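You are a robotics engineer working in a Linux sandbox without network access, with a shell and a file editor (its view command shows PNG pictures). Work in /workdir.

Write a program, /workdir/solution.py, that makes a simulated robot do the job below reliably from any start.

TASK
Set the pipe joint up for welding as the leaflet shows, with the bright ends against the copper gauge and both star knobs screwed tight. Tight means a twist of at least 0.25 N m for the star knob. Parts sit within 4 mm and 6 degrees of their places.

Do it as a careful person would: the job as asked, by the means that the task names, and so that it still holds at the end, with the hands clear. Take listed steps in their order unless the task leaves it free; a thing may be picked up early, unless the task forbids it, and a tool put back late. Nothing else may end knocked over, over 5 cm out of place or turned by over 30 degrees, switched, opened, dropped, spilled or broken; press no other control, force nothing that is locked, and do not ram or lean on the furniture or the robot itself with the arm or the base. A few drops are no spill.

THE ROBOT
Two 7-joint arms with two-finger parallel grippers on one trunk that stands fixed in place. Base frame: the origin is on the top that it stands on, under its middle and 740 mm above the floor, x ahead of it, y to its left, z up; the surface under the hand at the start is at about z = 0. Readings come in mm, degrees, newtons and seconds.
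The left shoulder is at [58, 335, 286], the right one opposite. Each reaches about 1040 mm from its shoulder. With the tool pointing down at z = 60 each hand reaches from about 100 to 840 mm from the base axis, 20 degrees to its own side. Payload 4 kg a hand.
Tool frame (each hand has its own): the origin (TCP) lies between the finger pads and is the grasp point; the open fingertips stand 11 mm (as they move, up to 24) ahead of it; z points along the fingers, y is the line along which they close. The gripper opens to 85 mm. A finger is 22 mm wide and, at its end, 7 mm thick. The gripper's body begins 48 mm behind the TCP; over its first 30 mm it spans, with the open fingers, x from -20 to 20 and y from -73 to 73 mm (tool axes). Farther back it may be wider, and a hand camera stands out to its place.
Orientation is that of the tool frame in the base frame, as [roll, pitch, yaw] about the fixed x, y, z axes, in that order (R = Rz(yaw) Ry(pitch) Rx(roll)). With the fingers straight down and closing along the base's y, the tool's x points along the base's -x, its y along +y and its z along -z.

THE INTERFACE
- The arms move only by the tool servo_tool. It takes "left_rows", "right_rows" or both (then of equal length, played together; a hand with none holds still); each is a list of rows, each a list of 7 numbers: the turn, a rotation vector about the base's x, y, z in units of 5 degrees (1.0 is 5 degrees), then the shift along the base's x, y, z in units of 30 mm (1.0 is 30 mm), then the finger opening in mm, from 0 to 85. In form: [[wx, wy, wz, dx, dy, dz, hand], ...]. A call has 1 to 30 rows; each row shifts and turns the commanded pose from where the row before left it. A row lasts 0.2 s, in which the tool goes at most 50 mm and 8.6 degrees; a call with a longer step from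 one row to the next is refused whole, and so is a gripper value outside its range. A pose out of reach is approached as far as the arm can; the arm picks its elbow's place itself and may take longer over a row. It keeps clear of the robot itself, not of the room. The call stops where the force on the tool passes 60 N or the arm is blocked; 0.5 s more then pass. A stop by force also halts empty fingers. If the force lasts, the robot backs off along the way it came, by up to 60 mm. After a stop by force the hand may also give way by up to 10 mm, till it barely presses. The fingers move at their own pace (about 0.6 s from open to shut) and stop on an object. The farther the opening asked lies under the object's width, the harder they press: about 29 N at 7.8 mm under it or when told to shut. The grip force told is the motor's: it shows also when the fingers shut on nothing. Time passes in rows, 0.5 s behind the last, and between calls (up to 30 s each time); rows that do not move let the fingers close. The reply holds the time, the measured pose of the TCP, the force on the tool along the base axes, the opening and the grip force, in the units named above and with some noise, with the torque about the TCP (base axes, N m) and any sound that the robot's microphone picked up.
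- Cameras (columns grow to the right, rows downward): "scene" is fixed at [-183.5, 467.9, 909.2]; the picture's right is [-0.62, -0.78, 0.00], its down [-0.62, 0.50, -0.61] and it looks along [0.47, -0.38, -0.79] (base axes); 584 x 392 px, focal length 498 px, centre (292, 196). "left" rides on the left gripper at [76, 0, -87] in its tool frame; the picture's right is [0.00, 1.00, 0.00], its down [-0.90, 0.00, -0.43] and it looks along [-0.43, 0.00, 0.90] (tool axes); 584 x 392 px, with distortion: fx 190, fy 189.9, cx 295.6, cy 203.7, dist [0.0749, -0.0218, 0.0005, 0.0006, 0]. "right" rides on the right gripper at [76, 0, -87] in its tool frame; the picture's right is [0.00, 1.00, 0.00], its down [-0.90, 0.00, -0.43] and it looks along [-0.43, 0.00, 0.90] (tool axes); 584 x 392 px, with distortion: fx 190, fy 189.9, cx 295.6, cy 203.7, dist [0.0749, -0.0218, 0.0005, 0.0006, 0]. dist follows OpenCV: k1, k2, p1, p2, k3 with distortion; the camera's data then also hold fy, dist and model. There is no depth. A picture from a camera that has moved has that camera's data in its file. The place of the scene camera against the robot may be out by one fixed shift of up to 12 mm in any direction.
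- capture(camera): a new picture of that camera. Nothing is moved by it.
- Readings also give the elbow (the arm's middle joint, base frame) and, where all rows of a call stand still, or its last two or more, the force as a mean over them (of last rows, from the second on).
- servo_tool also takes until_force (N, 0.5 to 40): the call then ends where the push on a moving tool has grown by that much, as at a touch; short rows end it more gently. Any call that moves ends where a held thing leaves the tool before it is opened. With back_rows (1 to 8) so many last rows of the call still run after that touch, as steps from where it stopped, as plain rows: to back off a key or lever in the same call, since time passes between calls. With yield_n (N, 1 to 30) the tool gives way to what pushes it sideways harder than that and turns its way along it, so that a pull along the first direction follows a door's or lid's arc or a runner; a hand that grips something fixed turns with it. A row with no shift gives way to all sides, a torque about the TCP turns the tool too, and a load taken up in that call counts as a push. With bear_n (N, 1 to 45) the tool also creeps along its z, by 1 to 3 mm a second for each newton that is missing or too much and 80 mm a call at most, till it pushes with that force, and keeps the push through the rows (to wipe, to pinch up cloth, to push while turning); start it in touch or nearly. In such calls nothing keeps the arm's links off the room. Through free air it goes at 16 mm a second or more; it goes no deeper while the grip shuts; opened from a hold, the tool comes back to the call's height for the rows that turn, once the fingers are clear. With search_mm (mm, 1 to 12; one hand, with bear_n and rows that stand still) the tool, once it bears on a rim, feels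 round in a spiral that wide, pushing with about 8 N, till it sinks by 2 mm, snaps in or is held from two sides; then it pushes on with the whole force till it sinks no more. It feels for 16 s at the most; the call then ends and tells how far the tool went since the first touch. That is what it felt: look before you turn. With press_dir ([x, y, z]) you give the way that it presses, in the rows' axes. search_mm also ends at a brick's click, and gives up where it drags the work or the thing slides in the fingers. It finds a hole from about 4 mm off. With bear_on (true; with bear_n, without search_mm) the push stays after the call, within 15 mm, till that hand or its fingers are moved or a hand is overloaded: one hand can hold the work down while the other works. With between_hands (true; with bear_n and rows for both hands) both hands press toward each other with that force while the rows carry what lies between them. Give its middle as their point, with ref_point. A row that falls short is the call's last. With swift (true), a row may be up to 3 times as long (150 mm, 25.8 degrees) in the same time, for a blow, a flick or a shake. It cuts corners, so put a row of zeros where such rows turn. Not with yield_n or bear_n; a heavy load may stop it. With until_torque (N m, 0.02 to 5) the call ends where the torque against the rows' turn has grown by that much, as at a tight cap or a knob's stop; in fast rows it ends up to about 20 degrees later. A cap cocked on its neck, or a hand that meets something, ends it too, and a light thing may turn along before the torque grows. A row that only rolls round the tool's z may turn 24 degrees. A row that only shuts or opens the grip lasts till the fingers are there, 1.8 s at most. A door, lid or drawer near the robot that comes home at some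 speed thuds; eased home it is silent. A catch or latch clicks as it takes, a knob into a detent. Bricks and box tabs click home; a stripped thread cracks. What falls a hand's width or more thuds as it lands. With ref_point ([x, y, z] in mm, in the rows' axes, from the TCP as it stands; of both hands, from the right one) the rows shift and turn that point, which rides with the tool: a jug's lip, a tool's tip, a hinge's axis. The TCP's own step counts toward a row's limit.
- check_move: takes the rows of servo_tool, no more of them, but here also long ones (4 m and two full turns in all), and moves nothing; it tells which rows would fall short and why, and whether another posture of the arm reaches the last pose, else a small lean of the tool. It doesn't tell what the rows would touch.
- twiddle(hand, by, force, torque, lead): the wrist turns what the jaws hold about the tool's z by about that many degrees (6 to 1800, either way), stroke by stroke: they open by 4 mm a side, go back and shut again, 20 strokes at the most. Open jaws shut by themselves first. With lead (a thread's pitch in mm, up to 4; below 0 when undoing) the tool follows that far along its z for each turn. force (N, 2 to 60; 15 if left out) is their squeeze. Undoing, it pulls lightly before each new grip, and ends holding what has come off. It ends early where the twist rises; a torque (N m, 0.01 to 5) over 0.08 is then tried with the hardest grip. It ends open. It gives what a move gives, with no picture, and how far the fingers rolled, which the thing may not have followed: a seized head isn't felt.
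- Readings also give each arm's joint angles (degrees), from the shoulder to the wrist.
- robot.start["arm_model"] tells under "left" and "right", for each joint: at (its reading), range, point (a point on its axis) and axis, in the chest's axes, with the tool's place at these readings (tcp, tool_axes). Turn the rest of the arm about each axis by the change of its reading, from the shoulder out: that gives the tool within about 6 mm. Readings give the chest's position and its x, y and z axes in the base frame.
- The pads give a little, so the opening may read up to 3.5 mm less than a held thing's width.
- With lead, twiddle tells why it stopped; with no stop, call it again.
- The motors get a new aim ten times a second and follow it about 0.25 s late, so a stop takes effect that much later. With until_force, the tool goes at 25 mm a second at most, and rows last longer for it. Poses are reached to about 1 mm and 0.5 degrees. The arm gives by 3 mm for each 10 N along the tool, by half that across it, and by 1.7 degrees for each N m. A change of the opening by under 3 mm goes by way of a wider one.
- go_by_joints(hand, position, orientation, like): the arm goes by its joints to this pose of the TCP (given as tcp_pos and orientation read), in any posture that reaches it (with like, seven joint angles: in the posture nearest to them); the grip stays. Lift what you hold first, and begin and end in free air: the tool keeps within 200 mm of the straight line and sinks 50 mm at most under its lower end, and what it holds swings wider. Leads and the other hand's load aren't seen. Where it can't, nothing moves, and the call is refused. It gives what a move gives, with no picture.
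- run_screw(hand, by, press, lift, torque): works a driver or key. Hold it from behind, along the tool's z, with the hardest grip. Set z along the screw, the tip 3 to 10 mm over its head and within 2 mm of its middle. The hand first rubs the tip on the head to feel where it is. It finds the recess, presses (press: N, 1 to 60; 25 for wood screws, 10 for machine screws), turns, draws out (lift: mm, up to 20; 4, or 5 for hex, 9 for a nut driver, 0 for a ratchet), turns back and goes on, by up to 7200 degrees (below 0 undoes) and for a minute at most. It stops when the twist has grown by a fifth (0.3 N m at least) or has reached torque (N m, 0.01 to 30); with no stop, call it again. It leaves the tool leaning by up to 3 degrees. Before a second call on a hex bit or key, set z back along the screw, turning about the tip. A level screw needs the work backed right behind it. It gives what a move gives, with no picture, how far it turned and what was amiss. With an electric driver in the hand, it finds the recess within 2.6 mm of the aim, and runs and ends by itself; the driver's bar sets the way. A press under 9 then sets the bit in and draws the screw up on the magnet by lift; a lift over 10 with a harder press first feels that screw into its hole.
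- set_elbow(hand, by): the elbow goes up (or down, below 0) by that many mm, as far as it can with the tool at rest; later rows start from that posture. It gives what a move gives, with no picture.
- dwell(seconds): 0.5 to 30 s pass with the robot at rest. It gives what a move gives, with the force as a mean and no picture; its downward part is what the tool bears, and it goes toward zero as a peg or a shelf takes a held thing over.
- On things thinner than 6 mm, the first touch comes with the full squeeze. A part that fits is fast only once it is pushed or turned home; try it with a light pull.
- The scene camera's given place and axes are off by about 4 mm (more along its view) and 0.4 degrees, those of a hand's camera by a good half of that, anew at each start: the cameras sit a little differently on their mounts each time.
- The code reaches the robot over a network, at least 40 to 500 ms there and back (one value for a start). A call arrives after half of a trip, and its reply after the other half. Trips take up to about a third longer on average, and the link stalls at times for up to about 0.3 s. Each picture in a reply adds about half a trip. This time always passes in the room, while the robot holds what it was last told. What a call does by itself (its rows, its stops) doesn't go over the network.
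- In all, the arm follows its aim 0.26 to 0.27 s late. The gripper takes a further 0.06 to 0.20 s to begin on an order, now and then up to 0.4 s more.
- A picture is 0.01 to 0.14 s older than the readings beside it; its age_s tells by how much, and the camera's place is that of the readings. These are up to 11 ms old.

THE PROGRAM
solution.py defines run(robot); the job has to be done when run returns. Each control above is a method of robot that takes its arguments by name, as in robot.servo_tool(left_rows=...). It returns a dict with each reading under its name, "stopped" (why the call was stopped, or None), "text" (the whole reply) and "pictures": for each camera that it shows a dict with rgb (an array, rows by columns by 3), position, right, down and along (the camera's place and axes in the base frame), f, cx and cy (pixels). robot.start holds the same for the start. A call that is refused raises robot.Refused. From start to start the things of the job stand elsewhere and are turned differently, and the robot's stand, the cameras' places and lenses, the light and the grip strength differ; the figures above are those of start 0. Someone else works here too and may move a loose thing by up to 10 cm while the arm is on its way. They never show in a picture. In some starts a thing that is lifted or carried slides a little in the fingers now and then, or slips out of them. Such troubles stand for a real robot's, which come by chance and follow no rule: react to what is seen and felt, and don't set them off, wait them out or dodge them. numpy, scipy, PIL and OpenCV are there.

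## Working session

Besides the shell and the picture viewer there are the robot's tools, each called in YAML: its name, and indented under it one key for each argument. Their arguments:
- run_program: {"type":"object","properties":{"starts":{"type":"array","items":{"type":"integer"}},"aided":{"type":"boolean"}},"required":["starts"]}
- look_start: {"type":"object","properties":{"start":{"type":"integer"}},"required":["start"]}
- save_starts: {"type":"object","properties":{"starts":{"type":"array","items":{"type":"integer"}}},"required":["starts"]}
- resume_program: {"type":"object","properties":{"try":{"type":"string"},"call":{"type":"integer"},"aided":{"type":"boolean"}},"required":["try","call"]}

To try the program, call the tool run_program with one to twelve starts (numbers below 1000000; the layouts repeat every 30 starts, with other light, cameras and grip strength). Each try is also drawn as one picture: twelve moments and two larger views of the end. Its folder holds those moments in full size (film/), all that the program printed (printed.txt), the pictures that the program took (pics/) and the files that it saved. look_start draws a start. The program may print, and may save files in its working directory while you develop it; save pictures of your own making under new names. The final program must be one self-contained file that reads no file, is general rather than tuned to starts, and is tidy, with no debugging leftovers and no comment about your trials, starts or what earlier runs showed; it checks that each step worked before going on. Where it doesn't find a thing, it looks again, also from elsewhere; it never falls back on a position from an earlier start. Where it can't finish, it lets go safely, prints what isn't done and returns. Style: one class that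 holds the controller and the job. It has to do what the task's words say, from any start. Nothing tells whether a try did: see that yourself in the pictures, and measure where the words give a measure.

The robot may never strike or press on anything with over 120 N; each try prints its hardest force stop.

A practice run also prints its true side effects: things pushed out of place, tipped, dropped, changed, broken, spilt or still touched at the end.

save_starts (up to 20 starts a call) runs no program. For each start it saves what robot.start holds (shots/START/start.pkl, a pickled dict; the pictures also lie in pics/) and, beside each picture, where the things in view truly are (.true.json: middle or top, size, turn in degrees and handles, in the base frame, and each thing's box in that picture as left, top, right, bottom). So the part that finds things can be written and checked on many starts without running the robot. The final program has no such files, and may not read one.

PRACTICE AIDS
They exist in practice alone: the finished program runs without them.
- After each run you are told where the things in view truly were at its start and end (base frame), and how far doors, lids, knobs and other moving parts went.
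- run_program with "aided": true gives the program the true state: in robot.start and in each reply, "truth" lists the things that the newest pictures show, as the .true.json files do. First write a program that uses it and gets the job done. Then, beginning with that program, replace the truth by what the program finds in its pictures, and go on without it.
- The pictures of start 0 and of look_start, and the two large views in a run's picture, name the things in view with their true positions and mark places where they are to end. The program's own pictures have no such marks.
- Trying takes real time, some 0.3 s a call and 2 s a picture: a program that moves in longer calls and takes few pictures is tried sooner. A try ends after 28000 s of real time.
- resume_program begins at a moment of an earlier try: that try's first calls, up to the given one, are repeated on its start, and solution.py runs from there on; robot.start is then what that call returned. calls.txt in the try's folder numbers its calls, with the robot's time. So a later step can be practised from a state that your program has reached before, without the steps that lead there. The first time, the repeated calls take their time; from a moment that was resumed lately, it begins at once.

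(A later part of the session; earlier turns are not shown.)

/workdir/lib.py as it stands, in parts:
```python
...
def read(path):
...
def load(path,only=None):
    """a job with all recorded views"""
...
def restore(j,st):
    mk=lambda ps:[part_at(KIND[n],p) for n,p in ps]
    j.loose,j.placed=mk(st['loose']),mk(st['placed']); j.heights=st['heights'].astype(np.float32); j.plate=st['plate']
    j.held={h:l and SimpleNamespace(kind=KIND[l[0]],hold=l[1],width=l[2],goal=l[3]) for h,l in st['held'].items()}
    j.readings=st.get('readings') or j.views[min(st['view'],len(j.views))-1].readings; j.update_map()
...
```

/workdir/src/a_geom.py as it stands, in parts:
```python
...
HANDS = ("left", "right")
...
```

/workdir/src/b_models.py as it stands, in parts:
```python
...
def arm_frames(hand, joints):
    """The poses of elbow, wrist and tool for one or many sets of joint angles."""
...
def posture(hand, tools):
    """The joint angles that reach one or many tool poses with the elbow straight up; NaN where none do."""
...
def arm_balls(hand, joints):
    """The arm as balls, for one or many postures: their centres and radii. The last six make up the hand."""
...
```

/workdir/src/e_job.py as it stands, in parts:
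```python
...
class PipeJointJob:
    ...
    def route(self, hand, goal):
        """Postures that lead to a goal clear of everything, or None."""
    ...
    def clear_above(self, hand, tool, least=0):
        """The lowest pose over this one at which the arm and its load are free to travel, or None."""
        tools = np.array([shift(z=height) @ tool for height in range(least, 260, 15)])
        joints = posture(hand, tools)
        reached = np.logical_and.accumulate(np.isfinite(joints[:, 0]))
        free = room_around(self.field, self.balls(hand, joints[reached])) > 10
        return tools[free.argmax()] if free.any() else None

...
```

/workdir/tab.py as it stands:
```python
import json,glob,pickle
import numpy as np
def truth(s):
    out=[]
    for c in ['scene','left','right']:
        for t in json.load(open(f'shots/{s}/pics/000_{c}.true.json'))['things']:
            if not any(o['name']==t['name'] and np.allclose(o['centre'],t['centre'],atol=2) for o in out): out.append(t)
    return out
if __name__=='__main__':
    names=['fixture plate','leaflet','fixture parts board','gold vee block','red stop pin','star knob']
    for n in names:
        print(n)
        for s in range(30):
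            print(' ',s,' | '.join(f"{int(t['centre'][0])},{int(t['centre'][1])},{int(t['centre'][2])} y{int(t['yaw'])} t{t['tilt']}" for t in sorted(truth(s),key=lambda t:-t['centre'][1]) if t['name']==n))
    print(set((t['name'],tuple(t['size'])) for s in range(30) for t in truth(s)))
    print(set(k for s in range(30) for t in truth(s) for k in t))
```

```bash
cd /workdir && cat src/a_geom.py src/b_models.py
```

```text
"""Sets a pipe joint up for welding on a fixture plate, in the order of the leaflet.

Lengths are in mm, angles in degrees, poses are 4 x 4 matrices. The plate's frame has its origin
on the plate's top under the gauge slot, x toward the clamp posts and y along the pipes.
"""
import functools
import itertools
import operator
from types import SimpleNamespace

import cv2
import numpy as np
from numpy.linalg import inv, norm
from scipy import ndimage
from scipy.optimize import least_squares
from scipy.sparse.csgraph import dijkstra
from scipy.spatial import ConvexHull
from scipy.spatial.distance import cdist
from scipy.spatial.transform import Rotation

HANDS = ("left", "right")
SIDE = {"left": 1, "right": -1}
FIRST = operator.itemgetter(0)


# ---------------------------------------------------------------- poses

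def shift(x=0.0, y=0.0, z=0.0):
    pose = np.eye(4)
    pose[:3, 3] = x, y, z
    return pose


def turn(x=0.0, y=0.0, z=0.0):
    """The pose that turns by the rotation vector (x, y, z)."""
    pose = np.eye(4)
    pose[:3, :3] = cv2.Rodrigues(np.radians(np.array([x, y, z], float)))[0]
    return pose


def nudge(six):
    return shift(*six[:3]) @ turn(*six[3:])


def about(axis, angles):
    """Poses that turn about the x, y or z axis (0, 1 or 2) by these angles."""
    angles, a, b = np.radians(angles), (axis + 1) % 3, (axis + 2) % 3
    poses = np.zeros(np.shape(angles) + (4, 4)) + np.eye(4)
    poses[..., a, a] = poses[..., b, b] = np.cos(angles)
    poses[..., b, a], poses[..., a, b] = np.sin(angles), -np.sin(angles)
    return poses


def apply(pose, points):
    """Points moved by a pose; many poses give as many sets of points."""
    offset = pose[:3, 3] if pose.ndim == 2 else pose[..., None, :3, 3]
    return np.asarray(points, float) @ pose[..., :3, :3].swapaxes(-1, -2) + offset


def rotvec(pose):
    return Rotation.from_matrix(pose[:3, :3]).as_rotvec(degrees=True)


def apart(a, b):
    """Distance and angle between two poses."""
    return norm(a[:3, 3] - b[:3, 3]), norm(rotvec(inv(a) @ b))


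def heading(vector):
    return np.degrees(np.arctan2(vector[..., 1], vector[..., 0]))


def angle_of(cosine):
    return np.degrees(np.arccos(np.clip(cosine, -1, 1)))


def pointing_down(yaw, lean=0.0):
    """A tool with its camera toward yaw; with lean above 0 the wrist leans to the camera's side."""
    return about(2, yaw) @ about(1, lean) @ turn(x=180)


def box(xs, ys, zs):
    return np.array(list(itertools.product(xs, ys, zs)), float)


def circle(radius, z, x=0.0, y=0.0, count=32):
    angle = np.arange(count) * 2 * np.pi / count
    return np.c_[x + radius * np.cos(angle), y + radius * np.sin(angle), np.full(count, float(z))]


def lathe(profile, x=0.0, y=0.0, count=32):
    """The corners of a round solid, given by (radius, z) pairs."""
    return np.vstack([circle(radius, z, x, y, count) for radius, z in profile])


def prism(half_length, section):
    """The corners of a solid that runs along x and has this (y, z) section."""
    return np.array([(x, y, z) for x in (-half_length, half_length) for y, z in section], float)


def fill(corners, spacing):
    """Points on all lines between a solid's corners, about that far apart."""
    lines = [np.linspace(a, b, int(norm(a - b) / spacing) + 2)
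             for a, b in itertools.combinations(corners, 2)]
    points = np.vstack([corners] + lines)
    return points[np.unique(np.round(points / spacing), axis=0, return_index=True)[1]]


def centre(points):
    return (points.min(0) + points.max(0)) / 2


def unit(vectors):
    return vectors / np.maximum(norm(vectors, axis=-1, keepdims=True), 1e-9)


def raising(up):
    """The shortest turn that makes this direction point up."""
    axis = np.cross(up, (0, 0, 1))
    angle = np.degrees(np.arctan2(norm(axis), up[2]))
    return turn(*(angle * unit(axis))) if axis.any() else turn(x=angle)


# ---------------------------------------------------------------- cameras

def project(view, points):
    """Pixels of points of the base frame."""
    local = (np.asarray(points, float) - view.pose[:3, 3]) @ view.pose[:3, :3]
    depth = np.maximum(local[..., 2], 1.0)
    x, y = local[..., 0] / depth, local[..., 1] / depth
    square = np.minimum(x * x + y * y, 4.0)
    k1, k2, p1, p2, k3 = view.dist
    gain = 1 + square * (k1 + square * (k2 + square * k3))
    u = x * gain + 2 * p1 * x * y + p2 * (square + 2 * x * x)
    v = y * gain + 2 * p2 * x * y + p1 * (square + 2 * y * y)
    pixels = np.stack([view.lens[0, 0] * u + view.lens[0, 2], view.lens[1, 1] * v + view.lens[1, 2]], -1)
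    return np.clip(pixels, -5000, 5000)


def on_level(view, pixels, z):
    """Where the rays of these pixels meet the height z."""
    pixels = np.asarray(pixels, float).reshape(-1, 1, 2)
    flat = cv2.undistortPointsIter(pixels, view.lens, view.dist, None, None, (3, 20, 1e-5)).reshape(-1, 2)
    rays = np.c_[flat, np.ones(len(flat))] @ view.pose[:3, :3].T
    return view.pose[:3, 3] + rays * ((z - view.pose[2, 3]) / np.minimum(rays[:, 2], -1e-3))[:, None]


def sample(image, pixels):
    """An image's values at these pixels, zero outside the picture; a map of bytes gives shares from 0 to 1."""
    shape = pixels.shape[:-1]
    flat = pixels.reshape(-1, 2).astype(np.float32)
    count = len(flat)
    grid = np.pad(flat, ((0, 256 - count % 256), (0, 0))).reshape(-1, 256, 2)
    values = cv2.remap(image, grid, None, cv2.INTER_LINEAR) / np.float32(255 if image.dtype == np.uint8 else 1)
    return values.reshape(-1, *image.shape[2:])[:count].reshape(*shape, *image.shape[2:])


def tool_pose(reply, hand):
    pose = shift(*reply[hand + "_tcp_pos"])
    pose[:3, :3] = Rotation.from_euler("xyz", reply[hand + "_orientation"], degrees=True).as_matrix()
    return pose


def camera_pose(picture):
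    pose = shift(*picture["position"])
    axes = np.array([picture["right"], picture["down"], picture["along"]], float).T
    pose[:3, :3] = Rotation.from_matrix(axes).as_matrix()
    return pose


# ---------------------------------------------------------------- the robot

UPPER_ARM, FOREARM, WRIST_TO_TCP = 420.8, 314.4, 309.4
SHOULDER = {hand: np.array([60.0, 330.0 * SIDE[hand], 286.0]) for hand in HANDS}
JOINT_LIMITS = np.array([165, 115, 175, 142, 160, 113, 155])
FOLDED = np.array([0, -8, 0, 58, 0, 112, 0.0])
STANDS = [lathe([(48, 0), (48, 330)], *SHOULDER[hand][:2], count=16) for hand in HANDS] + [
    lathe([(35, 0), (35, 1000)], count=16), lathe([(52, 0), (52, 105)], count=16), box((-90, 78), (-30, 30), (95, 130))]
CAMERA_IN_TOOL = shift(76, 0, -87) @ turn(y=-25.5) @ turn(z=90)


def fingertip(opening):
    """How far the fingertips stand ahead of the TCP; they swing forward as they close."""
    return np.sqrt(57.15 ** 2 - (opening / 2 - 4.9) ** 2) - 32.4


def hand_solids(opening):
    """The hand as convex solids in the tool frame: five to a finger, two of its body, its camera and the wrist."""
    y, z = opening / 2, fingertip(opening)
    finger = [prism(11, [(y, z), (y + 7, z), (y + 7, z - 40), (y, z - 40)]),
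              prism(10.5, [(y + 7, z - 7), (y + 13, z - 10), (y + 14, z - 40), (y + 7, z - 40)]),
              prism(14, [(y, z - 38), (y + 14, z - 35), (y + 31, z - 47), (y + 31, z - 58), (y, z - 52)]),
              prism(14, [(y + 31, z - 50), (y + 15, z - 55), (45, -100), (72, -95)]),
              prism(20, [(y, z - 42), (y + 15, z - 42), (24, -85), (4, -85)])]
    return finger + [solid * (1, -1, 1) for solid in finger] + [
        lathe([(28, -66), (44, -80), (46, -200)], count=8), box((-20, 20), (-32, 32), (-50, -80)),
        box((30, 95), (-18, 18), (-72, -125)), box((0, 80), (-48, 48), (-140, -180))]


@functools.lru_cache(maxsize=None)
def hand_points(width, opening):
    """Points all over the hand as it closes from an opening to a width."""
    wide, narrow = hand_solids(opening), hand_solids(width)
    return np.vstack([fill(solid, 6) for solid in wide[:10] + narrow[:1] + narrow[5:6]]
                     + [fill(solid, 16) for solid in wide[10:]])


def arm_frames(hand, joints):
    """The poses of elbow, wrist and tool for one or many sets of joint angles."""
    angles, spin = np.moveaxis(joints, -1, 0), SIDE[hand]
    frames = [shift(*SHOULDER[hand]) @ about(2, -spin * angles[0])]
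    for bend, twist, length in zip(angles[1::2], angles[2::2], (UPPER_ARM, FOREARM, WRIST_TO_TCP)):
        frames.append(frames[-1] @ about(1, bend) @ about(2, spin * twist) @ shift(z=length))
    return frames[1], frames[2], frames[3] @ turn(z=180)


def posture(hand, tools):
    """The joint angles that reach one or many tool poses with the elbow straight up; NaN where none do."""
    reach, spin = tools[..., :3, 3] - WRIST_TO_TCP * tools[..., :3, 2] - SHOULDER[hand], SIDE[hand]
    length, azimuth = norm(reach, axis=-1), heading(reach)
    elbow = angle_of((length ** 2 - UPPER_ARM ** 2 - FOREARM ** 2) / (2 * UPPER_ARM * FOREARM))
    shoulder = angle_of(reach[..., 2] / length) - angle_of(
        (length ** 2 + UPPER_ARM ** 2 - FOREARM ** 2) / (2 * length * UPPER_ARM))
    wrist = about(1, -shoulder - elbow) @ about(2, -azimuth) @ tools @ turn(z=180)
    bend = angle_of(wrist[..., 2, 2])
    joints = np.stack([-spin * azimuth, shoulder, 0 * bend, elbow, spin * heading(wrist[..., :2, 2]),
                       bend, spin * heading(wrist[..., 2, :2] * (-1, 1))], -1)
    valid = (elbow > 20) & (bend > 12) & (norm(reach[..., :2], axis=-1) > 120) & (np.abs(joints) < JOINT_LIMITS).all(-1)
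    return np.where(valid[..., None], joints, np.nan)


def strain(joints):
    """A cost that grows as a posture nears the ends of the joints or a stretched elbow or wrist."""
    base, _, _, elbow, roll, bend, spin = np.abs(np.moveaxis(joints, -1, 0))
    over = np.array([spin - 100, roll - 80, 3 * (elbow - 132), 1.5 * (45 - elbow), 2 * (25 - bend), base - 90])
    return np.where(np.isnan(base), np.inf, ((over.clip(0) / 30) ** 2).sum(0))


def awkwardness(hand, tools):
    """A cost of tool poses that grows as they lean and as they strain the arm; endless out of reach."""
    lean, roll = angle_of(-tools[..., 2, 2]), 90 - angle_of(tools[..., 2, 1])
    cost = (lean / 35) ** 2 + (roll / 20) ** 2 + ((lean - 65).clip(0) / 10) ** 2
    return np.where(lean < 93, cost + strain(posture(hand, tools)), np.inf)


def arm_balls(hand, joints):
    """The arm as balls, for one or many postures: their centres and radii. The last six make up the hand."""
    elbow, wrist, tool = arm_frames(hand, joints)
    centres = [apply(elbow, np.linspace((0, 0, -UPPER_ARM), (0, 0, 0), 8)),
               apply(wrist, np.linspace((0, 0, -FOREARM), (0, 0, 0), 7)[1:]),
               apply(tool, [(0, 0, -266), (0, 0, -223), (0, 0, -180), (0, 0, -5), (0, 38, -65), (0, -38, -65),
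                            (0, 0, -125), (70, 0, -95), (35, 0, -160)])]
    return np.concatenate(centres, -2), np.r_[np.full(17, 55.0), 45, 40, 40, 48, 32, 55]


def gap_between(first, second):
    """The least gap between one or many sets of balls and another set."""
    distance = norm(first[0][..., None, :] - second[0], axis=-1)
    return (distance - first[1][:, None] - second[1]).min((-1, -2))


def waypoints(hand, start, goal):
    """Postures by which an arm may travel: its start, its goal, both lifted, and others high over the bench."""
    ends = np.array([start, goal])
    lifted = [posture(hand, shift(z=height) @ arm_frames(hand, ends)[2]) for height in (70, 150)]
    shapes = [FOLDED] + [posture(hand, shift(*SHOULDER[hand][:2]) @ shift(out, 0, height) @ pointing_down(90))
                         for out, height in ((280, 450), (340, 360), (460, 280), (460, 420), (600, 260))]
    others = [np.r_[base, shape[1:6], spin]
              for base, shape, spin in itertools.product([*ends[:, 0], *range(-90, 121, 30)], shapes, ends[:, 6])]
    postures = np.vstack([ends, *lifted, others])
    return postures[np.isfinite(postures[:, 1])]


# ---------------------------------------------------------------- the fixture and its parts

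PLATE_TOP = 30.0
BOARD_TOP = 9.0
HOLDER_TOP = 23.0
PLATE = box((-75, 105), (-150, 150), (-PLATE_TOP, 0))
HOLES = box((-50, 0, 50), range(-125, 126, 50), (0,))
HOLE_RADIUS = 8.0
FITTINGS = [box((-20, 20), (-6, 6), (0, 14))] + [
    lathe([(radius, 0), (radius, top)], x, y)
    for y in (-50, 50) for radius, x, top in ((4, 45, 90), (11, 85, 60), (4, 85, 75))]
THREAD_PITCH = 1.25
THREAD_TRAVEL = 7.8
KNOB_TORQUE = 0.4


def ring_mark(bright, dark, facing):
    """A round edge on a part's surface: a circle on its bright side, one on its dark side."""
    return SimpleNamespace(points=(bright + dark) / 2, inward=bright - dark,
                           facing=np.broadcast_to(np.array(facing, float), bright.shape))


def peg(x=0.0):
    return lathe([(6, -16), (7.5, -14.5), (7.5, 0)], x)


def holds_of(grips, points):
    """The ways to hold a part made of these points: costs, widths, the tool in its frame, the corners of the hand."""
    options = []
    for frame, width, depth, cost in grips:
        solids = hand_solids(width + 8)
        palm = [ConvexHull(solid).equations for solid in solids[2:5] + solids[7:]]
        for lean, flip, less in itertools.product(range(-180, 180, 15), (0, 180), (0, 4, 8)):
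            tool = frame @ turn(y=lean) @ pointing_down(flip) @ shift(z=depth - less - fingertip(width))
            local = apply(inv(tool), points)
            if all((local @ planes[:, :3].T + planes[:, 3]).max(1).min() > 2 for planes in palm):
                options.append((cost + (less / 4) ** 2, width, depth - less, tool, np.vstack(hand_solids(width))))
    return SimpleNamespace(**dict(zip(("costs", "widths", "depths", "tools", "corners"), map(np.array, zip(*options)))))


def leans_of(ups, twins):
    """Directions of a part's frame, spread evenly and unlike these, that may point up when it leans on something."""
    chosen = list(ups)
    for up in unit(box(*[(0, -1, 1, -2.5, 2.5)] * 3)[1:]):
        if (twins[:, :3, :3] @ up @ np.transpose(chosen)).max() < 0.96:
            chosen.append(up)
    return chosen[len(ups):]


def make_kind(name, solids, grips, rests, falls, twins, places, entry, marks=(), tells=(), is_round=False):
    """One kind of part.

    solids: (convex solid, colour) pairs. grips: (frame whose y axis joins the pads, width, depth of the
    fingertips, cost). rests: the directions of its own frame that may point up when it is put down; falls: those
    that can do so besides. twins: the turns that leave it alike. places: where it belongs on the plate. entry: how
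    far it sinks into its place. tells: (points, colour) of patches, besides its body, by which it can be spotted.
    """
    colour, twins, ups = solids[0][1], np.array(twins), unit(np.array(rests + falls, float))
    filling = np.vstack([fill(solid[::1 + 3 * is_round], 9) for solid, each in solids if each == colour])
    corners = np.vstack([solid for solid, _ in solids])
    return SimpleNamespace(
        name=name, solids=solids, colour=colour, marks=marks, tells=[(filling, colour.replace("grey", "iron")), *tells],
        corners=corners, bounds=box(*zip(corners.min(0), corners.max(0))), filling=filling, middle=centre(filling),
        is_round=is_round, twins=twins, holds=holds_of(grips, np.vstack([filling, corners])),
        rests=np.array(rests, float), ups=ups, leans=leans_of(ups, twins), places=places, entry=entry)


ALL_ROUND = about(2, np.arange(0, 360, 15))
END_FOR_END = [np.eye(4), turn(z=180)]

VEE = make_kind(
    "vee block",
    [(prism(35, [(0, 0), (25 * s, 0), (25 * s, 30), (21 * s, 30), (0, 9)]), "gold") for s in (1, -1)]
    + [(peg(x), "grey") for x in (-25, 25)],
    grips=[(shift(x, 0, 17), 50, 10, (x / 18) ** 2) for x in (0, 9, 17, 23)]
    + [(shift(0, 14, 14) @ turn(z=90), 70, 9, 1.6)],
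    rests=[(0, 0, 1), (0, 1, 0), (1, 0, 0)], falls=[(0, 0.64, 0.77), (0, 0, -1)], twins=END_FOR_END,
    places=[shift(y=y) @ turn(z=90) for y in (50, -50)], entry=16)
PIN = make_kind(
    "stop pin", [(lathe([(12, 0), (12, 39), (8.3, 46)]), "red"), (peg(), "grey")],
    grips=[(shift(z=26), 24, 8, 0), (shift(z=33), 24, 7, 1.5), (shift(z=12), 24, 7, 1.5),
           (shift(z=15) @ turn(x=90), 62, 8, 3), (shift(x=6, z=15) @ turn(x=90), 62, 8, 6)],
    rests=[(1, 0, 0)], falls=[(0, 0, 1), (0, 0, -1)], twins=ALL_ROUND,
    places=[shift(y=y) for y in (125, -125)], entry=16, is_round=True)
GAUGE = make_kind(
    "gauge", [(box((-15, 15), (-1.5, 1.5), (0, 95)), "copper")],
    grips=[(shift(z=82), 3, 11, 0), (shift(z=82) @ turn(z=90), 30, 11, 1)]
    + [(shift(z=z) @ turn(z=90), 30, -3.5, cost) for z, cost in ((74, 5), (86, 8), (55, 8))],
    rests=[(0, 1, 0)], falls=[(0, 0, 1)], twins=END_FOR_END + [shift(z=95) @ turn(x=180), shift(z=95) @ turn(y=180)],
    places=[np.eye(4)], entry=14)
PIPE = make_kind(
    "pipe", [(lathe([(21, -55), (21, 53), (18.5, 55)]), "grey")],
    marks=[ring_mark(circle(21, 37.5), circle(21, 36.5), circle(1, 0))],
    tells=[(lathe([(21, 37), (10, 46), (21, 55)], count=16), "silver")],
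    grips=[(shift(z=z), 42, 7, (z / 18) ** 2) for z in (0, -8, -15, -22, -40, 22, 40)],
    rests=[(1, 0, 0)], falls=[(0, 0, 1), (0, 0, -1)], twins=ALL_ROUND,
    places=[shift(0, 56.5 * s, 39.2) @ turn(x=90 * s) for s in (1, -1)], entry=31, is_round=True)
STRAP = make_kind(
    "clamp strap", [(box((-56, 56), (-12, 12), (0, 12)), "blue")],
    marks=[ring_mark(circle(5.3, z, x), circle(4.3, z, x), (0, 0, z - 6)) for x in (4, 44) for z in (0, 12)],
    grips=[(shift(x, 0, 6), 24, 8, (x / 18) ** 2) for x in (-4, -30, 24)] + [(shift(-4, 0, 6) @ turn(x=90), 12, 8, 1)],
    rests=[(0, 0, 1)], falls=[(0, 1, 0)], twins=[np.eye(4), shift(z=12) @ turn(x=180)],
    places=[shift(41, y, 61) for y in (50, -50)], entry=30)
KNOB = make_kind(
    "star knob", [(lathe([(17.5, 6), (18.7, 8), (18.7, 20), (17.5, 22)]), "grey"), (lathe([(9, 0), (9, 6)]), "grey")],
    marks=[ring_mark(circle(a, z), circle(b, z), (0, 0, z - 11)) for a, b in ((4.4, 3.4), (5.4, 6.4)) for z in (0, 22)],
    tells=[(circle(5.8, z), "gold") for z in (0, 22)],
    grips=[(shift(z=14), 38, 8, 0), (shift(z=9), 38, 8, 3)],
    rests=[(0, 0, 1), (1, 0, 0)], falls=[(0.57, 0, 0.82), (0, 0, -1)], twins=ALL_ROUND,
    places=[shift(45, y, 80.5) for y in (50, -50)], entry=9, is_round=True)
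LEAFLET_ORDER = (VEE, PIN, GAUGE, PIPE, STRAP, KNOB)


def part_at(kind, pose, score=0.0):
    return SimpleNamespace(kind=kind, pose=pose, score=score, views=[], doubts=0, turned=0, tight=False)


def middle_of(kind, pose):
    return apply(pose, kind.middle)


def lying(kind, up):
    """A part's pose with this direction of its frame up, on the ground and with its middle over the origin."""
    pose = raising(up) @ shift(*-kind.middle)
    return shift(z=-apply(pose, kind.corners)[:, 2].min()) @ pose


def levelled(kind, pose):
    """Of all the poses that a round part seems to have, the one with its y axis level."""
    return pose @ turn(z=heading(pose[2, :2])) if kind.is_round else pose


def misplaced(kind, pose, goal):
    """How far, in mm and degrees, a part is from a goal, allowing for its symmetry."""
    distance = norm(middle_of(kind, pose) - middle_of(kind, goal))
    if kind.is_round:
        return distance, angle_of(pose[:3, 2] @ goal[:3, 2])
    return distance, min(apart(pose @ twin, goal)[1] for twin in kind.twins)


def overlap(first, second):
    """Whether two parts of one colour would fill the same space."""
    close = cdist(*(apply(part.pose, part.kind.filling) for part in (first, second))) < 6
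    between = middle_of(first.kind, first.pose) - middle_of(second.kind, second.pose)
    return first.kind.colour == second.kind.colour and (
        max(close.any(0).mean(), close.any(1).mean()) > 0.25 or norm(between) < 18)


def cheapest_chain(costs, fees, ends):
    """The cheapest way to take a part from pose 0 to one of the ends, by one grasp or by several in turn.

    costs[pose, grasp] is what a grasp costs at a pose, fees[grasp] what it costs in itself. Returns the sum
    and the (pose, grasp) pairs of picking up and putting down.
    """
    value = np.where(ends, 0, np.inf)
    for _ in range(4):
        value = np.minimum(value, (costs + fees + (costs + value[:, None]).min(0)).min(1))
    onward, chain, pose = costs + value[:, None], [], 0
    while 0 < value[pose] < np.inf:
        grasp = (costs[pose] + fees + onward.min(0)).argmin()
        chain += [(pose, grasp), (onward[:, grasp].argmin(), grasp)]
        pose = chain[-1][0]
    return value[0], chain
```

```bash
cd /workdir && cat lg && cat src/z_dev.py | head -120 && for s in 30 31 32 33; do echo == $s; grep -n -A12 "plan pipe" runs/014_start$s/printed.txt | grep -E "in hand|touch|closed|pressed" | cut -c1-170; done
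```

```text
#!/bin/bash
# lg run start [pattern] [before] [after]
f=runs/$1_start$2/log.txt
if [ -n "$3" ]; then grep -B${4:-4} -A${5:-6} -E "$3" $f; else cat $f; fi | grep -v EXTRA | sed 's/; the commanded pose.*//; s/  */ /g; s/\[ /[/g' | cut -c1-${W:-190}


import pickle, time, traceback
np.set_printoptions(suppress=True, precision=1, linewidth=200)


DROP, SKIP_TIGHTEN, FORCE_PUSH = {}, False, ()
#OPTIONS


class Dev(PipeJointJob):
    def pick_up(self, part, move):
        super().pick_up(part, move)
        n = self.drops.get(part.kind.name, 0)
        self.doomed = self.rng.random() < DROP.get(part.kind.name, 0) and n < 1 + (part.kind is not GAUGE) and sum(self.drops.values()) < 5
        self.drops[part.kind.name] = n + self.doomed

    def follow(self, hand, path):
        if not (self.doomed and self.held[hand]):
            return super().follow(hand, path)
        self.doomed = False
        at = self.rng.random() * (len(path) - 1)
        k = int(at)
        super().follow(hand, list(path[:k + 1]) + [path[k] + (at - k) * (path[k + 1] - path[k])])
        self.note('INJECT', self.held[hand].kind.name, apply(inv(self.plate), self.tool(hand)[:3, 3]), self.tool(hand)[:3, 3])
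        self.set_fingers(hand, self.held[hand].width + 8)
        self.set_fingers(hand, 0)
        raise RuntimeError('injected drop')

    def tighten(self, knob):
        if SKIP_TIGHTEN:
            knob.tight = True
        else:
            super().tighten(knob)

    def __init__(self, robot):
        self.rng, self.drops, self.doomed = np.random.default_rng(int(robot.start['pictures']['scene']['rgb'].sum())), {}, False
        self.count, self.calls, self.forced = 0, -3, []
        self.out, self.log = open('record.pkl', 'wb'), open('log.txt', 'w', buffering=1)
        super().__init__(robot)

    def keep(self, *what):
        pickle.dump(what, self.out)
        self.out.flush()

    def note(self, *what):
        self.log.write(' '.join([f"[{self.readings['time_s']:.0f} v{self.count} c{self.calls}]"] + [str(w).replace('np.float64', '').replace('array', '') for w in what]) + '\n')
        if what[0] == 'TROUBLE' and not isinstance(what[1], (RuntimeError, self.robot.Refused)): self.log.write(traceback.format_exc())
        if what[0] in ('TROUBLE', 'calibrated'): self.keep('mark', what[0], None, None, self.state())

    def view_of(self, camera, picture):
        view = super().view_of(camera, picture)
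        self.calls += 1
        view.index = self.count
        self.count += 1
        self.keep('view', camera, dict(picture), {k: v for k, v in self.readings.items() if k != 'pictures'})
        return view

    def state(self):
        parts = lambda ps: [(p.kind.name, p.pose.copy()) for p in ps]
        return dict(view=self.count, loose=parts(self.loose), placed=parts(self.placed), heights=self.heights.astype(np.int16), plate=self.plate, mounts=dict(self.mounts),
                    held={h: l and (l.kind.name, l.hold.copy(), l.width, l.goal) for h, l in self.held.items()}, readings={k: v for k, v in self.readings.items() if k != 'pictures'})

    def plan(self, part):
        self.keep('mark', 'plan', part.kind.name, part.pose.copy(), self.state())
        if part.kind.name in FORCE_PUSH and part.kind.name not in self.forced and middle_of(part.kind, part.pose)[2] < 15:
            self.forced.append(part.kind.name)
            return None
        return super().plan(part)

    def hunt(self, kinds, views):
        self.keep('mark', 'hunt', [k.name for k in kinds], None, self.state())
        found = super().hunt(kinds, views)
        self.note('hunted', found)
        self.misses = getattr(self, 'misses', 0) + (not found)
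        if DROP and self.misses >= 3: raise SystemError
        return found

    def attempt(self, action, *arguments):
        if DROP and getattr(self, 'misses', 0) >= 3: return False
        return super().attempt(action, *arguments)

    def locate(self, part):
        self.keep('mark', 'locate', part.kind.name, part.pose.copy(), self.state())
        return super().locate(part)

    def measure_hold(self, hand):
        self.keep('mark', 'hold', hand, None, self.state())
        return super().measure_hold(hand)

    def sits_right(self, part, views):
        self.keep('mark', 'verify', [v.index for v in views], None, self.state())
        return super().sits_right(part, views)

    def command(self, control, **a):
        self.calls += 1
        stopped = super().command(control, **a)
        for line in self.readings['text'].split('\n'):
            if not line.startswith(('time_s', 'left', 'right', 'chest', 'stopped', 'fingers rolled', 'strokes')): self.note('EXTRA', control, line)
        if stopped and not (a.get('until_force') or a.get('bear_n') or control == 'twiddle'): self.note('STOP', control, stopped)
        if control == 'go_by_joints':
            off = np.abs(self.joints(a['hand']) - a['like']).max()
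            if off > 15: self.note('posture off', a['hand'], np.array(a['like']), self.joints(a['hand']))
        return stopped


def run(robot):
    t0 = time.process_time()
    job = Dev(robot)
    try:
        job.run()
    except Exception:
        print(traceback.format_exc())
    job.note('end; cpu', round(time.process_time() - t0))
    job.keep('mark', 'end', None, None, job.state())
== 30
== 31
== 32
== 33
```

```bash
cd /workdir && ls runs/014_start30 | head; ls runs/014_start30/film; ls start0/pics; ls runs | tail -14
```

```text
calls.txt
film
film.png
log.txt
pics
printed.txt
record.pkl
solution.py
00_0s.png
01_38s.png
02_82s.png
03_140s.png
04_196s.png
05_272s.png
06_385s.png
07_533s.png
08_737s.png
09_925s.png
10_1079s.png
11_1308s.png
000_left.json
000_left.png
000_right.json
000_right.png
000_scene.json
000_scene.png
013_start39
013_start40
014_start30
014_start31
014_start32
014_start33
014_start34
014_start35
014_start36
014_start37
014_start38
014_start42
014_start44
014_start45
```

```bash
cd /workdir && for s in 30 31 32 33 34; do echo == $s; ./lg 014 $s | awk '/plan pipe/{f=1} /plan clamp/{f=0} f' | grep -E "plan|gripped|in hand|touch|closed|pressed|verify" | cut -c1-150; done
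```

```text
== 30
[417 v59 c219] plan pipe right 1 [11.6 0.2 0.7] 42 60 [-0. 0. -1.] [0. -0. -1.] 132
[440 v60 c230] gripped 42.0 36.6 [-0.4 0.8 0.8] [1.6, -0.2, 0.1]
[449 v62 c236] in hand 2 0.7 [-1. 0.5 0.7] [-0. -0.4 -0.1]
[464 v62 c244] touch 4.3 [0.1, -1.1, -2.6]
[466 v62 c245] pressed [-0.1 0.2 0.2] 0.17988359084706615 [-1.2, -0.7, 3.4]
[470 v64 c250] verify pipe [80. 74. 64. 52.] [0.1 -0.3 -1.2] 0.4
[484 v66 c257] plan pipe left 1 [11.7 0.3 0.7] 42 60 [-0. 0. -1.] [0. -0. -1.] 98
[507 v67 c267] gripped 41.9 37.1 [0.2 -0.4 0.2] [-0.1, -0.8, 0.8]
[516 v69 c273] in hand 2 0.8 [-0.6 -0.4 -0.8] [0. 0.2 -0.1]
[532 v69 c283] touch 5.5 [0.6, 0.4, -3.0]
[535 v69 c285] closed True 0.824924153973415 [-0.2, 0.4, -4.5]
[537 v69 c286] pressed [-0.1 -0.2 1. ] 0.22564171582482734 [-0.8, 1.0, 3.5]
[542 v71 c291] verify pipe [76. 71. 68. 52.] [-0. -0.2 0.2] 0.5
== 31
[481 v57 c231] plan pipe right 1 [11.9 0.7 0.7] 42 60 [-0.3 0. -1. ] [0. -0. -1.] 144
[509 v58 c243] gripped 42.1 35.2 [-0.8 0.5 -0.3] [1.2, -2.4, -0.2]
[520 v60 c250] in hand 2 0.62 [-1.9 -0.5 0.5] [0. 0.1 0.3]
[536 v60 c256] touch 4.6 [0.4, -0.5, -4.0]
[537 v60 c257] pressed [0.5 -0.7 0.2] -0.7426181591414572 [-0.2, -3.4, 3.1]
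[542 v62 c262] verify pipe [83. 77. 76. 55.] [0. 1. 0.8] 0.2
[557 v64 c269] plan pipe left 1 [12. 0.7 0.7] 42 60 [-0.3 0. -1. ] [0. -0. -1.] 132
[584 v65 c281] gripped 41.9 35.8 [0.2 0.4 0.3] [1.8, 0.7, 0.1]
[596 v67 c288] in hand 2 0.7 [-0.9 0.7 0.3] [0. -0.4 -0.3]
[615 v67 c298] touch 5.0 [0.0, 0.3, -2.6]
[618 v67 c300] closed True -0.03212913068657138 [0.3, -0.3, -3.6]
[619 v67 c301] pressed [0.8 0.1 0.8] -0.13217395435595744 [-1.1, -0.1, 2.8]
[624 v69 c306] verify pipe [76. 63. 52. 44.] [0.3 -0.6 0.4] 0.4
== 32
[430 v57 c234] plan pipe left 1 [11.6 0.2 0.7] 42 60 [-0. -0. -1.] [-0. 0. -1.] 134
[443 v58 c242] gripped 42.1 30.0 [-1.3 -0.8 -0.2] [0.3, 0.1, 1.6]
[452 v60 c248] in hand 2 0.75 [-0.7 -0.6 -0.3] [0. -0.2 0.1]
[468 v60 c258] touch 5.1 [0.3, 0.0, -3.0]
[469 v60 c259] pressed [0.3 -0.1 1. ] 0.098764951394233 [-1.1, -1.3, 1.5]
[474 v62 c264] verify pipe [76. 74. 72. 52.] [0.4 -0.1 -0.4] 0.3
[485 v64 c270] plan pipe right 1 [11.6 0.1 0.7] 42 60 [-0. -0. -1.] [-0. 0. -1.] 88
[508 v65 c282] gripped 42.4 29.3 [1.1 -0.6 0.2] [-2.2, -1.3, 0.6]
[517 v67 c288] in hand 2 0.64 [-1.4 0.5 0.8] [0. 0.2 0.1]
[532 v67 c298] touch 26.0 [-0.8, -2.8, -3.2]
[535 v67 c300] touch 12.5 [-0.2, -1.0, -3.7]
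[538 v67 c302] touch 7.6 [-0.6, -2.5, -4.3]
[540 v67 c304] touch 5.7 [0.4, -0.8, -3.2]
[543 v67 c306] closed True -0.8081713545144676 [0.9, -1.0, -3.6]
[544 v67 c307] pressed [-0.4 -1. 1. ] -1.0058252242535688 [0.4, -2.3, 5.0]
[548 v69 c312] verify pipe [74. 73. 72. 54.] [-0.4 -0.5 0.7] 0.2
== 33
[622 v67 c299] plan pipe right 1 [11.6 0.3 0.7] 42 60 [0. 0. -1.] [-0. 0. -1.] 132
[642 v68 c307] gripped 42.4 31.4 [-0.2 0.2 -0.1] [0.9, 0.1, 0.2]
[663 v70 c315] in hand 2 0.82 [-1.3 -0.1 1.8] [0. 9.4 0.2]
[678 v72 c321] in hand 3 0.8 [-1.7 -0.4 2.3] [0. 9.5 0.2]
[695 v72 c331] touch 4.6 [-0.1, 0.7, -2.8]
[696 v72 c332] pressed [0.1 0.8 0.5] -0.7747923817832841 [-0.4, -0.5, 3.7]
[701 v74 c337] verify pipe [77. 72. 23. 48.] [-0.1 0.7 0.2] 0.2
[730 v76 c349] plan pipe left 1 [11.7 0.2 0.7] 42 60 [0. -0. -1.] [-0. 0. -1.] 64
[749 v77 c358] gripped 42.2 32.7 [-0.5 -0.9 0.2] [-2.1, -1.0, -0.1]
[765 v79 c364] in hand 2 0.74 [0.5 0.1 -0.6] [0. 0.1 0.2]
[781 v79 c373] touch 5.8 [0.8, 0.5, -3.4]
[785 v79 c375] closed True 1.4974547142539707 [-0.4, -1.1, -3.6]
[786 v79 c376] pressed [0.5 0.7 1.6] 0.6975776436927115 [-0.8, 0.2, 4.0]
[792 v81 c381] verify pipe [72. 65. 30. 43.] [1.1 0.8 1. ] 0.3
== 34
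[486 v57 c241] plan pipe right 1 [11.6 0.2 0.7] 42 60 [0. 0. -1.] [0. 0. -1.] 132
[512 v58 c251] gripped 42.3 43.1 [0. 0.2 0.2] [0.3, -1.1, -1.0]
[528 v60 c257] in hand 2 0.7 [-0.8 0.3 1.8] [0. 2.2 -0.2]
[547 v60 c267] touch 5.4 [0.2, 0.7, -2.8]
[548 v60 c268] pressed [0.3 0.7 0.3] -0.7320678852996262 [-2.0, 0.0, 4.4]
[554 v62 c273] verify pipe [75. 52. 26. 47.] [0.4 0.8 -0.4] 0.6
[574 v64 c280] plan pipe left 1 [11.7 0.2 0.7] 42 60 [-0. 0. -1.] [0. 0. -1.] 60
[599 v65 c290] gripped 42.7 42.5 [-0.2 0.1 -0.9] [-0.2, 0.0, -0.1]
[625 v67 c300] in hand 2 0.55 [-1.7 -0.6 -0.3] [0. -0.6 0. ]
[644 v67 c310] touch 6.5 [0.2, -0.1, -2.8]
[649 v67 c312] closed True 1.9321356689438436 [0.0, -0.4, -2.7]
[650 v67 c313] pressed [0.1 1.4 1.1] 1.4320200906702756 [-0.3, 0.7, 3.7]
[655 v69 c318] verify pipe [72. 66. 25. 40.] [0.5 1.2 0.4] 0.7
```

```bash
cd /workdir && sed -n 244,250p runs/014_start34/calls.txt | cut -c1-220; echo; grep -nE "^(26[5-9]|30[8-9]|31[0-3])\b" runs/014_start34/calls.txt | cut -c1-260; ./lg 014 34 calibrated 0 0; head -5 runs/014_start34/calls.txt | cut -c1-200
```

```text
244 496.8 s go_by_joints
245 500.0 s go_by_joints
246 503.2 s go_by_joints
247 504.8 s servo_tool
248 506.8 s servo_tool
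249 507.1 s capture
250 509.7 s servo_tool

265:265 541.6 s servo_tool
266:266 542.6 s servo_tool
267:267 547.0 s servo_tool
268:268 548.5 s servo_tool
269:269 550.6 s servo_tool
308:308 638.9 s servo_tool
309:309 639.8 s servo_tool
310:310 644.2 s servo_tool
311:311 645.2 s servo_tool
312:312 648.7 s servo_tool
313:313 650.3 s servo_tool
[102 v20 c47] calibrated [15, 10, 12, 17, 18, 10] [0.7 -0.6 -0.1 0. -0. 0. -0.4 1.1 -1.8 0.3 -0.1 0. 2.4 3.4 1.6 -0.2 0.3 0.2] 0.17 [350.7 -49.6 29.9] 0.0004753781345300108
1 3.3 s go_by_joints
2 3.6 s capture
3 6.3 s go_by_joints
4 6.6 s capture
5 11.2 s go_by_joints
```

```bash
cd /workdir && W=220 ./lg 014 30 "no way there" 6 6 | head -60; echo; W=220 ./lg 014 45 "no way there" 8 3 | head -50
```

```text
[925 v94 c416] twiddle [-0.7 -0.3 -5.5] 135.2 57.4 ; fingers rolled: 720.0; strokes: 5
[957 v94 c417] twiddle [-0.6 -0.6 -5.7] 31.2 57.4 ; fingers rolled: 41.0; strokes: 4; stopped: the twist at the wrist rose to the torque asked for
[979 v96 c431] locate star knob False [227.8 -364.9 11.7] [(([226.5, -364.8, 11.1]), 0.78), (([184.7, -507.7, 17.5]), 0.16)]
[979 v96 c431] plan star knob right 1 [11.1 1.7 0.7] 38 56 [-0.3 -0.2 -0.9] [-0.1 0.5 -0.9] 3
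[997 v97 c440] last look [0.2 0.1] 0.77
[1001 v97 c442] gripped 37.2 36.5 [-0.1 -0.6 0.7] [0.0, -0.1, -0.6]
[1004 v97 c445] TROUBLE it found no way there; nothing moved
[1004 v97 c446] TROUBLE it found no way there; nothing moved
[1004 v97 c447] TROUBLE it found no way there; nothing moved
[1004 v97 c448] TROUBLE it found no way there; nothing moved
[1004 v97 c449] TROUBLE it found no way there; nothing moved
[1014 v99 c455] in hand 2 0.66 [-3.6 -0.2 2.8] [-0.1 -1.8 0.1]
[1038 v101 c467] locate star knob False [101.7 -141.6 9. ] [(([105.6, -138.8, 10.4]), 0.75)]
[1038 v101 c467] plan star knob right 1 [9.6 0.6 0.2] 38 56 [-0.1 -0.2 -1. ] [-0.1 0.2 -1. ] 2
[1054 v102 c476] last look [0.1 0. ] 0.84
[1058 v102 c478] gripped 38.0 36.7 [0.4 0.4 -0.6] [-0.3, 0.0, -0.2]
[1071 v104 c485] in hand 2 0.79 [-1.8 -0.6 0.8] [-0.2 -1.6 0.1]

[334 v43 c163] locate stop pin False [317.6 -305.8 22.1] [(([317.8, -306.4, 21. ]), 0.87), (([415.2, -473.9, 24.8]), 0.2), (([360.8, -462.2, 40.2]), 0.2)]
[334 v43 c163] plan stop pin right 1 [27.9 4.1 9.3] 24 42 [-0.5 0.1 -0.8] [0.6 0.6 -0.5] 114
[360 v44 c173] last look [0.5 0. ] 0.98
[366 v44 c176] gripped 24.8 36.5 [0.2 0.3 -3.2] [1.0, -0.9, -0.2]
[387 v46 c186] in hand 2 0.58 [-0.1 1.3 -1.6] [-0.3 4.4 0.6]
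[387 v46 c186] TROUBLE the stop pin has slid in the fingers
[405 v48 c194] in hand 2 0.58 [-2.1 -0.8 3.6] [0. -9. -0.1]
[410 v50 c198] in hand 3 0.83 [-1.4 -1. 2.6] [-0. -9.7 0.1]
[422 v50 c206] it found no way there; nothing moved
[422 v50 c207] it found no way there; nothing moved
[422 v50 c208] it found no way there; nothing moved
[422 v50 c209] it found no way there; nothing moved
[422 v50 c209] TROUBLE the stop pin is not where it was expected
[424 v50 c211] it found no way there; nothing moved
[424 v50 c212] it found no way there; nothing moved
[424 v50 c213] it found no way there; nothing moved
[424 v50 c214] it found no way there; nothing moved
[424 v50 c215] it found no way there; nothing moved
[424 v50 c216] it found no way there; nothing moved
[424 v50 c217] it found no way there; nothing moved
[424 v50 c218] it found no way there; nothing moved
[434 v52 c222] found stop pin [111.5 68.5 9.6] 0.81
[434 v52 c222] hunted True
[443 v54 c227] locate stop pin False [111.5 68.5 9.6] [(([115.4, 72.8, 12.3]), 0.81)]
```

```bash
cd /workdir && cat lib.py | head -60; cat t25.py | head -50
```

```text
import glob
for f in sorted(glob.glob('src/[a-y]_*.py')): exec(compile(open(f).read(),f,'exec'))
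import pickle,mont,time,json
from tab import truth
np.set_printoptions(suppress=True,precision=2,linewidth=190)
def read(path):
    f=open(path+'/record.pkl','rb'); first=pickle.load(f)
    if isinstance(first,dict): return first
    items=[first]
    while True:
        try: items.append(pickle.load(f))
        except Exception: break
    marks=[i[1:] for i in items if i[0]=='mark']
    return dict(record=[i[1:] for i in items if i[0]=='view'],marks=marks,mounts=marks[-1][3]['mounts'],plate=marks[-1][3]['plate'])
def load(path,only=None):
    """a job with all recorded views"""
    R=read(path); rec=R['record']
    start=dict(rec[0][2]); start['pictures']={c:p for c,p,_ in rec[:3]}
    j=PipeJointJob(SimpleNamespace(start=start,Refused=KeyError)); j.mounts=R['mounts']; j.plate=R['plate']; j.R=R
    j.note=print; j.views=[]
    for i,(c,p,r) in enumerate(rec):
        if only is not None and i not in only: j.views.append(SimpleNamespace(readings=r)); continue
        j.readings=r; v=j.view_of(c,p); v.index=i; v.readings=r; j.views.append(v)
    return j
def true_plate(s):
    p=[t for t in truth(s) if t['name']=='fixture plate'][0]
    return shift(*p['centre'][:2],30)@turn(z=p['yaw']+90)@shift(x=-15)
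def draw(v,parts=(),mask=True,pts=()):
    im=v.rgb[:,:,::-1].astype(np.uint8).copy()
    if mask: cv2.drawContours(im,cv2.findContours((v.free>0).astype(np.uint8),cv2.RETR_LIST,cv2.CHAIN_APPROX_NONE)[0],-1,(255,0,255))
    for k,pose in parts:
        for c,P,n in outline(k,pose,v):
            for u in np.round(project(v,apply(pose,P))).astype(int):
                if 0<=u[0]<584 and 0<=u[1]<392: im[u[1],u[0]]=(255,255,0)
    for u in np.round(pts).astype(int):
        if 0<=u[0]<584 and 0<=u[1]<392: im[u[1],u[0]]=(0,255,255)
    return im
def showmap(fine):
    return cv2.applyColorMap((np.sqrt(np.minimum(fine,400)/400)*255).astype(np.uint8)[::-2,::-2],cv2.COLORMAP_TURBO)
KIND={k.name:k for k in LEAFLET_ORDER}
def restore(j,st):
    mk=lambda ps:[part_at(KIND[n],p) for n,p in ps]
    j.loose,j.placed=mk(st['loose']),mk(st['placed']); j.heights=st['heights'].astype(np.float32); j.plate=st['plate']
    j.held={h:l and SimpleNamespace(kind=KIND[l[0]],hold=l[1],width=l[2],goal=l[3]) for h,l in st['held'].items()}
    j.readings=st.get('readings') or j.views[min(st['view'],len(j.views))-1].readings; j.update_map()
def crop(v,parts,c,half=45,sc=3):
    u=project(v,c); o=np.round(u).astype(int)-half
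    im=cv2.resize(cv2.getRectSubPix(v.rgb[:,:,::-1].astype(np.uint8),(2*half,2*half),tuple(map(float,o+half-0.5))),None,fx=sc,fy=sc,interpolation=cv2.INTER_CUBIC)
    for k,pose in parts:
        for col,P,n in outline(k,pose,v):
            px=project(v,apply(pose,P)); off,sure,step=probe_edges(v,col,px,n,2)
            for q,of,st,su in zip(px,off,step,sure):
                hit=min(st/.4+.4*su*(col=='grey'),1)*np.exp(-.5*(of/1.1)**4)
                cv2.circle(im,tuple(np.round((q-o+.5)*sc-.5).astype(int)),1,(255,255,0) if hit>.5 else (255,0,255),-1)
    cv2.putText(im,str(v.index),(2,12),0,.45,(255,255,255))
    return im
# map round the part of the last plan mark + plan + push
from lib import *
import sys
rows=[]
for a in sys.argv[1:]:
    path='runs/'+a.replace('/','_start')
    R=read(path); m=[m for m in R['marks'] if m[0]=='plan'][-1]; n=m[3]['view']
    j=load(path,only=(n-2,n-1)); kind=KIND[m[1]]
    j.note=lambda *a:print('   ',*[str(x).replace('array','') for x in a])
    restore(j,m[3]); j.held=dict.fromkeys(HANDS); part=[p for p in j.loose if np.allclose(p.pose,m[2])][0]; j.refresh_map(part,j.views[n-2:n]) if a[:3]=="011" else j.update_map(without=part)
    c=middle_of(kind,part.pose); print(a,m[1],c,part.pose[:3,2])
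    o=(c[:2]-MAP_CORNER).astype(int)-80
    im=cv2.applyColorMap(np.minimum(j.fine[o[0]:o[0]+160,o[1]:o[1]+160]*4,255).astype(np.uint8),cv2.COLORMAP_TURBO)
    for p in apply(part.pose,kind.corners): im[tuple((p[:2]-MAP_CORNER).astype(int)-o)]=255
    rows.append(np.hstack([cv2.resize(im[::-1,::-1],None,fx=2,fy=2,interpolation=0)]+[crop(v,[(kind,part.pose)],c,80,2) for v in j.views[n-2:n]]))
    t=time.time(); j.plan(part); print('  plan',round(time.time()-t,1))
    j.travel=lambda *a:1/0
    t=time.time()
    try: j.push_clear(part)
    except Exception as e: print('  ',repr(e),round(time.time()-t,1))
cv2.imwrite('v/a.png',np.vstack(rows))
```

```bash
cd /workdir && cat > t32.py <<'E'
from lib import *
for path in ['runs/014_start30','runs/014_start45','runs/012_start16']:
    R=read(path)
    lines=[l for l in open(path+'/log.txt') if 'TROUBLE' in l]
    ms=[m for m in R['marks'] if m[0]=='TROUBLE']
    for l,m in zip(lines,ms):
        if 'no way' in l or ('45' in path and 'not where' in l):
            st=m[3]; r=st.get('readings')
            if r is None: continue
            print(path,l.strip())
            for h in HANDS:
                J=np.array(r[h+'_joint angles']); print('  ',h,J,r[h+'_tcp_pos'],r[h+'_orientation'],r[h+'_elbow'],'min z ball',(arm_balls(h,J)[0][:,2]-arm_balls(h,J)[1]).min().round())
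            j=load(path,only=()); restore(j,st)
            for h in HANDS:
                if j.held[h]:
                    load_=j.held[h]
                    t=j.clear_above(h, load_.goal @ inv(load_.hold), load_.kind.entry + 5)
                    p=j.route(h,posture(h,t)); print(p); print(arm_frames(h,p)[2][:,:3,3])
            break
E
python3 t32.py; grep -l "no way there" runs/*/log.txt | while read f; do echo $f $(grep -c "no way there" $f); done
```

```text
runs/014_start30 [1004 v97 c445] TROUBLE it found no way there; nothing moved
   left [-18.5  -8.    1.5  57.8   0.1 112.2   0. ] [321.2, 424.9, 610.9] [179.8, -18.0, 20.1] [0.6, 317.6, 703.9] min z ball 231.0
   right [  4.8  27.2   0.2 138.1  15.3  35.5  16.8] [231.6, -362.8, 68.2] [-177.6, 21.5, 35.9] [249.7, -322.5, 658.6] min z ball 28.0
[[  4.8   27.2    0.2  138.1   15.3   35.5   16.8 ]
 [ 24.71  20.28   0.   100.46 -35.08  59.04 -81.21]
 [ 24.71  26.15   0.   106.67 -40.42  49.46 -72.1 ]]
[[ 231.72 -364.03   68.61]
 [ 397.69   -6.75  252.06]
 [ 397.69   -6.75  182.06]]
runs/014_start45 [422 v50 c209] TROUBLE the stop pin is not where it was expected
   left [27.4 40.9  0.1 90.2  1.6 93.9  1.9] [324.0, 201.9, 178.4] [179.9, 45.1, -29.8] [306.0, 206.6, 604.0] min z ball 137.0
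   right [ 91.7  68.1  66.3  73.3 -65.7 113.5 148.7] [146.9, 136.0, 110.0] [-162.0, -34.2, 170.3] [55.2, 64.0, 437.7] min z ball 80.0
runs/012_start16 [329 v36 c144] TROUBLE it found no way there; nothing moved
   left [65.4 53.2 -1.5 68.3 37.1 56.7 83.7] [455.7, -197.3, 105.5] [179.9, 30.0, -170.4] [204.0, 25.5, 539.0] min z ball 65.0
   right [-17.3  -7.9   2.1  57.7   0.6 112.3  -0.5] [321.3, -425.0, 610.8] [180.0, -17.8, -20.2] [4.5, -319.6, 701.4] min z ball 231.0
[[  65.4    53.2    -1.5    68.3    37.1    56.7    83.7 ]
 [  68.68   42.92    0.     51.59   -0.     85.49 -117.42]
 [  68.68   58.85    0.     54.69   67.59   60.77 -101.85]
 [  68.68   71.48    0.     56.04   75.76   56.34 -117.42]]
[[ 457.52 -196.75  106.05]
 [ 278.12 -228.95  260.  ]
 [ 563.65 -274.    223.47]
 [ 563.65 -274.     73.47]]
runs/012_start16/log.txt 1
runs/014_start30/log.txt 5
runs/014_start45/log.txt 12
```

```bash
cd /workdir && cp solution.py /tmp/sol_dev_014.py && cat > solution.py <<'E'
import numpy as np
np.set_printoptions(suppress=True, precision=2)
def run(robot):
    r = robot.start
    hand = 'left' if r['left_opening'] < 60 and r['left_tcp_pos'][2] < 120 else 'right'
    inward = np.array([0, 1.0, 0]) * (1 if hand == 'left' else -1)
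    p0 = np.array(r[hand + '_tcp_pos']); print(hand, p0)
    def go(d, n=1, **k):
        r = robot.servo_tool(**{hand + '_rows': [[0, 0, 0, *(np.array(d) / 30 / n), 0]] * n}, **k)
        s = r['stopped']; a = np.array(r[hand + '_tcp_pos']) - p0; f = np.array(r[hand + '_ft_force'])
        r = robot.dwell(seconds=1)
        print(a, f, np.array(r[hand + '_tcp_pos']) - p0, np.array(r[hand + '_ft_force']), np.array(r[hand + '_wrist_torque']), (s or '')[:60])
    go([0, 0, 0])
    go([0, 0, 1.0])
    for i in range(14):
        go(0.4 * inward)
    go(-5.6 * inward, 4)
    go(6 * inward, 24, until_force=2)
    go(-2 * inward, 4)
    go(6 * inward, 24, until_force=4)
E
```

```text
(no output)
```

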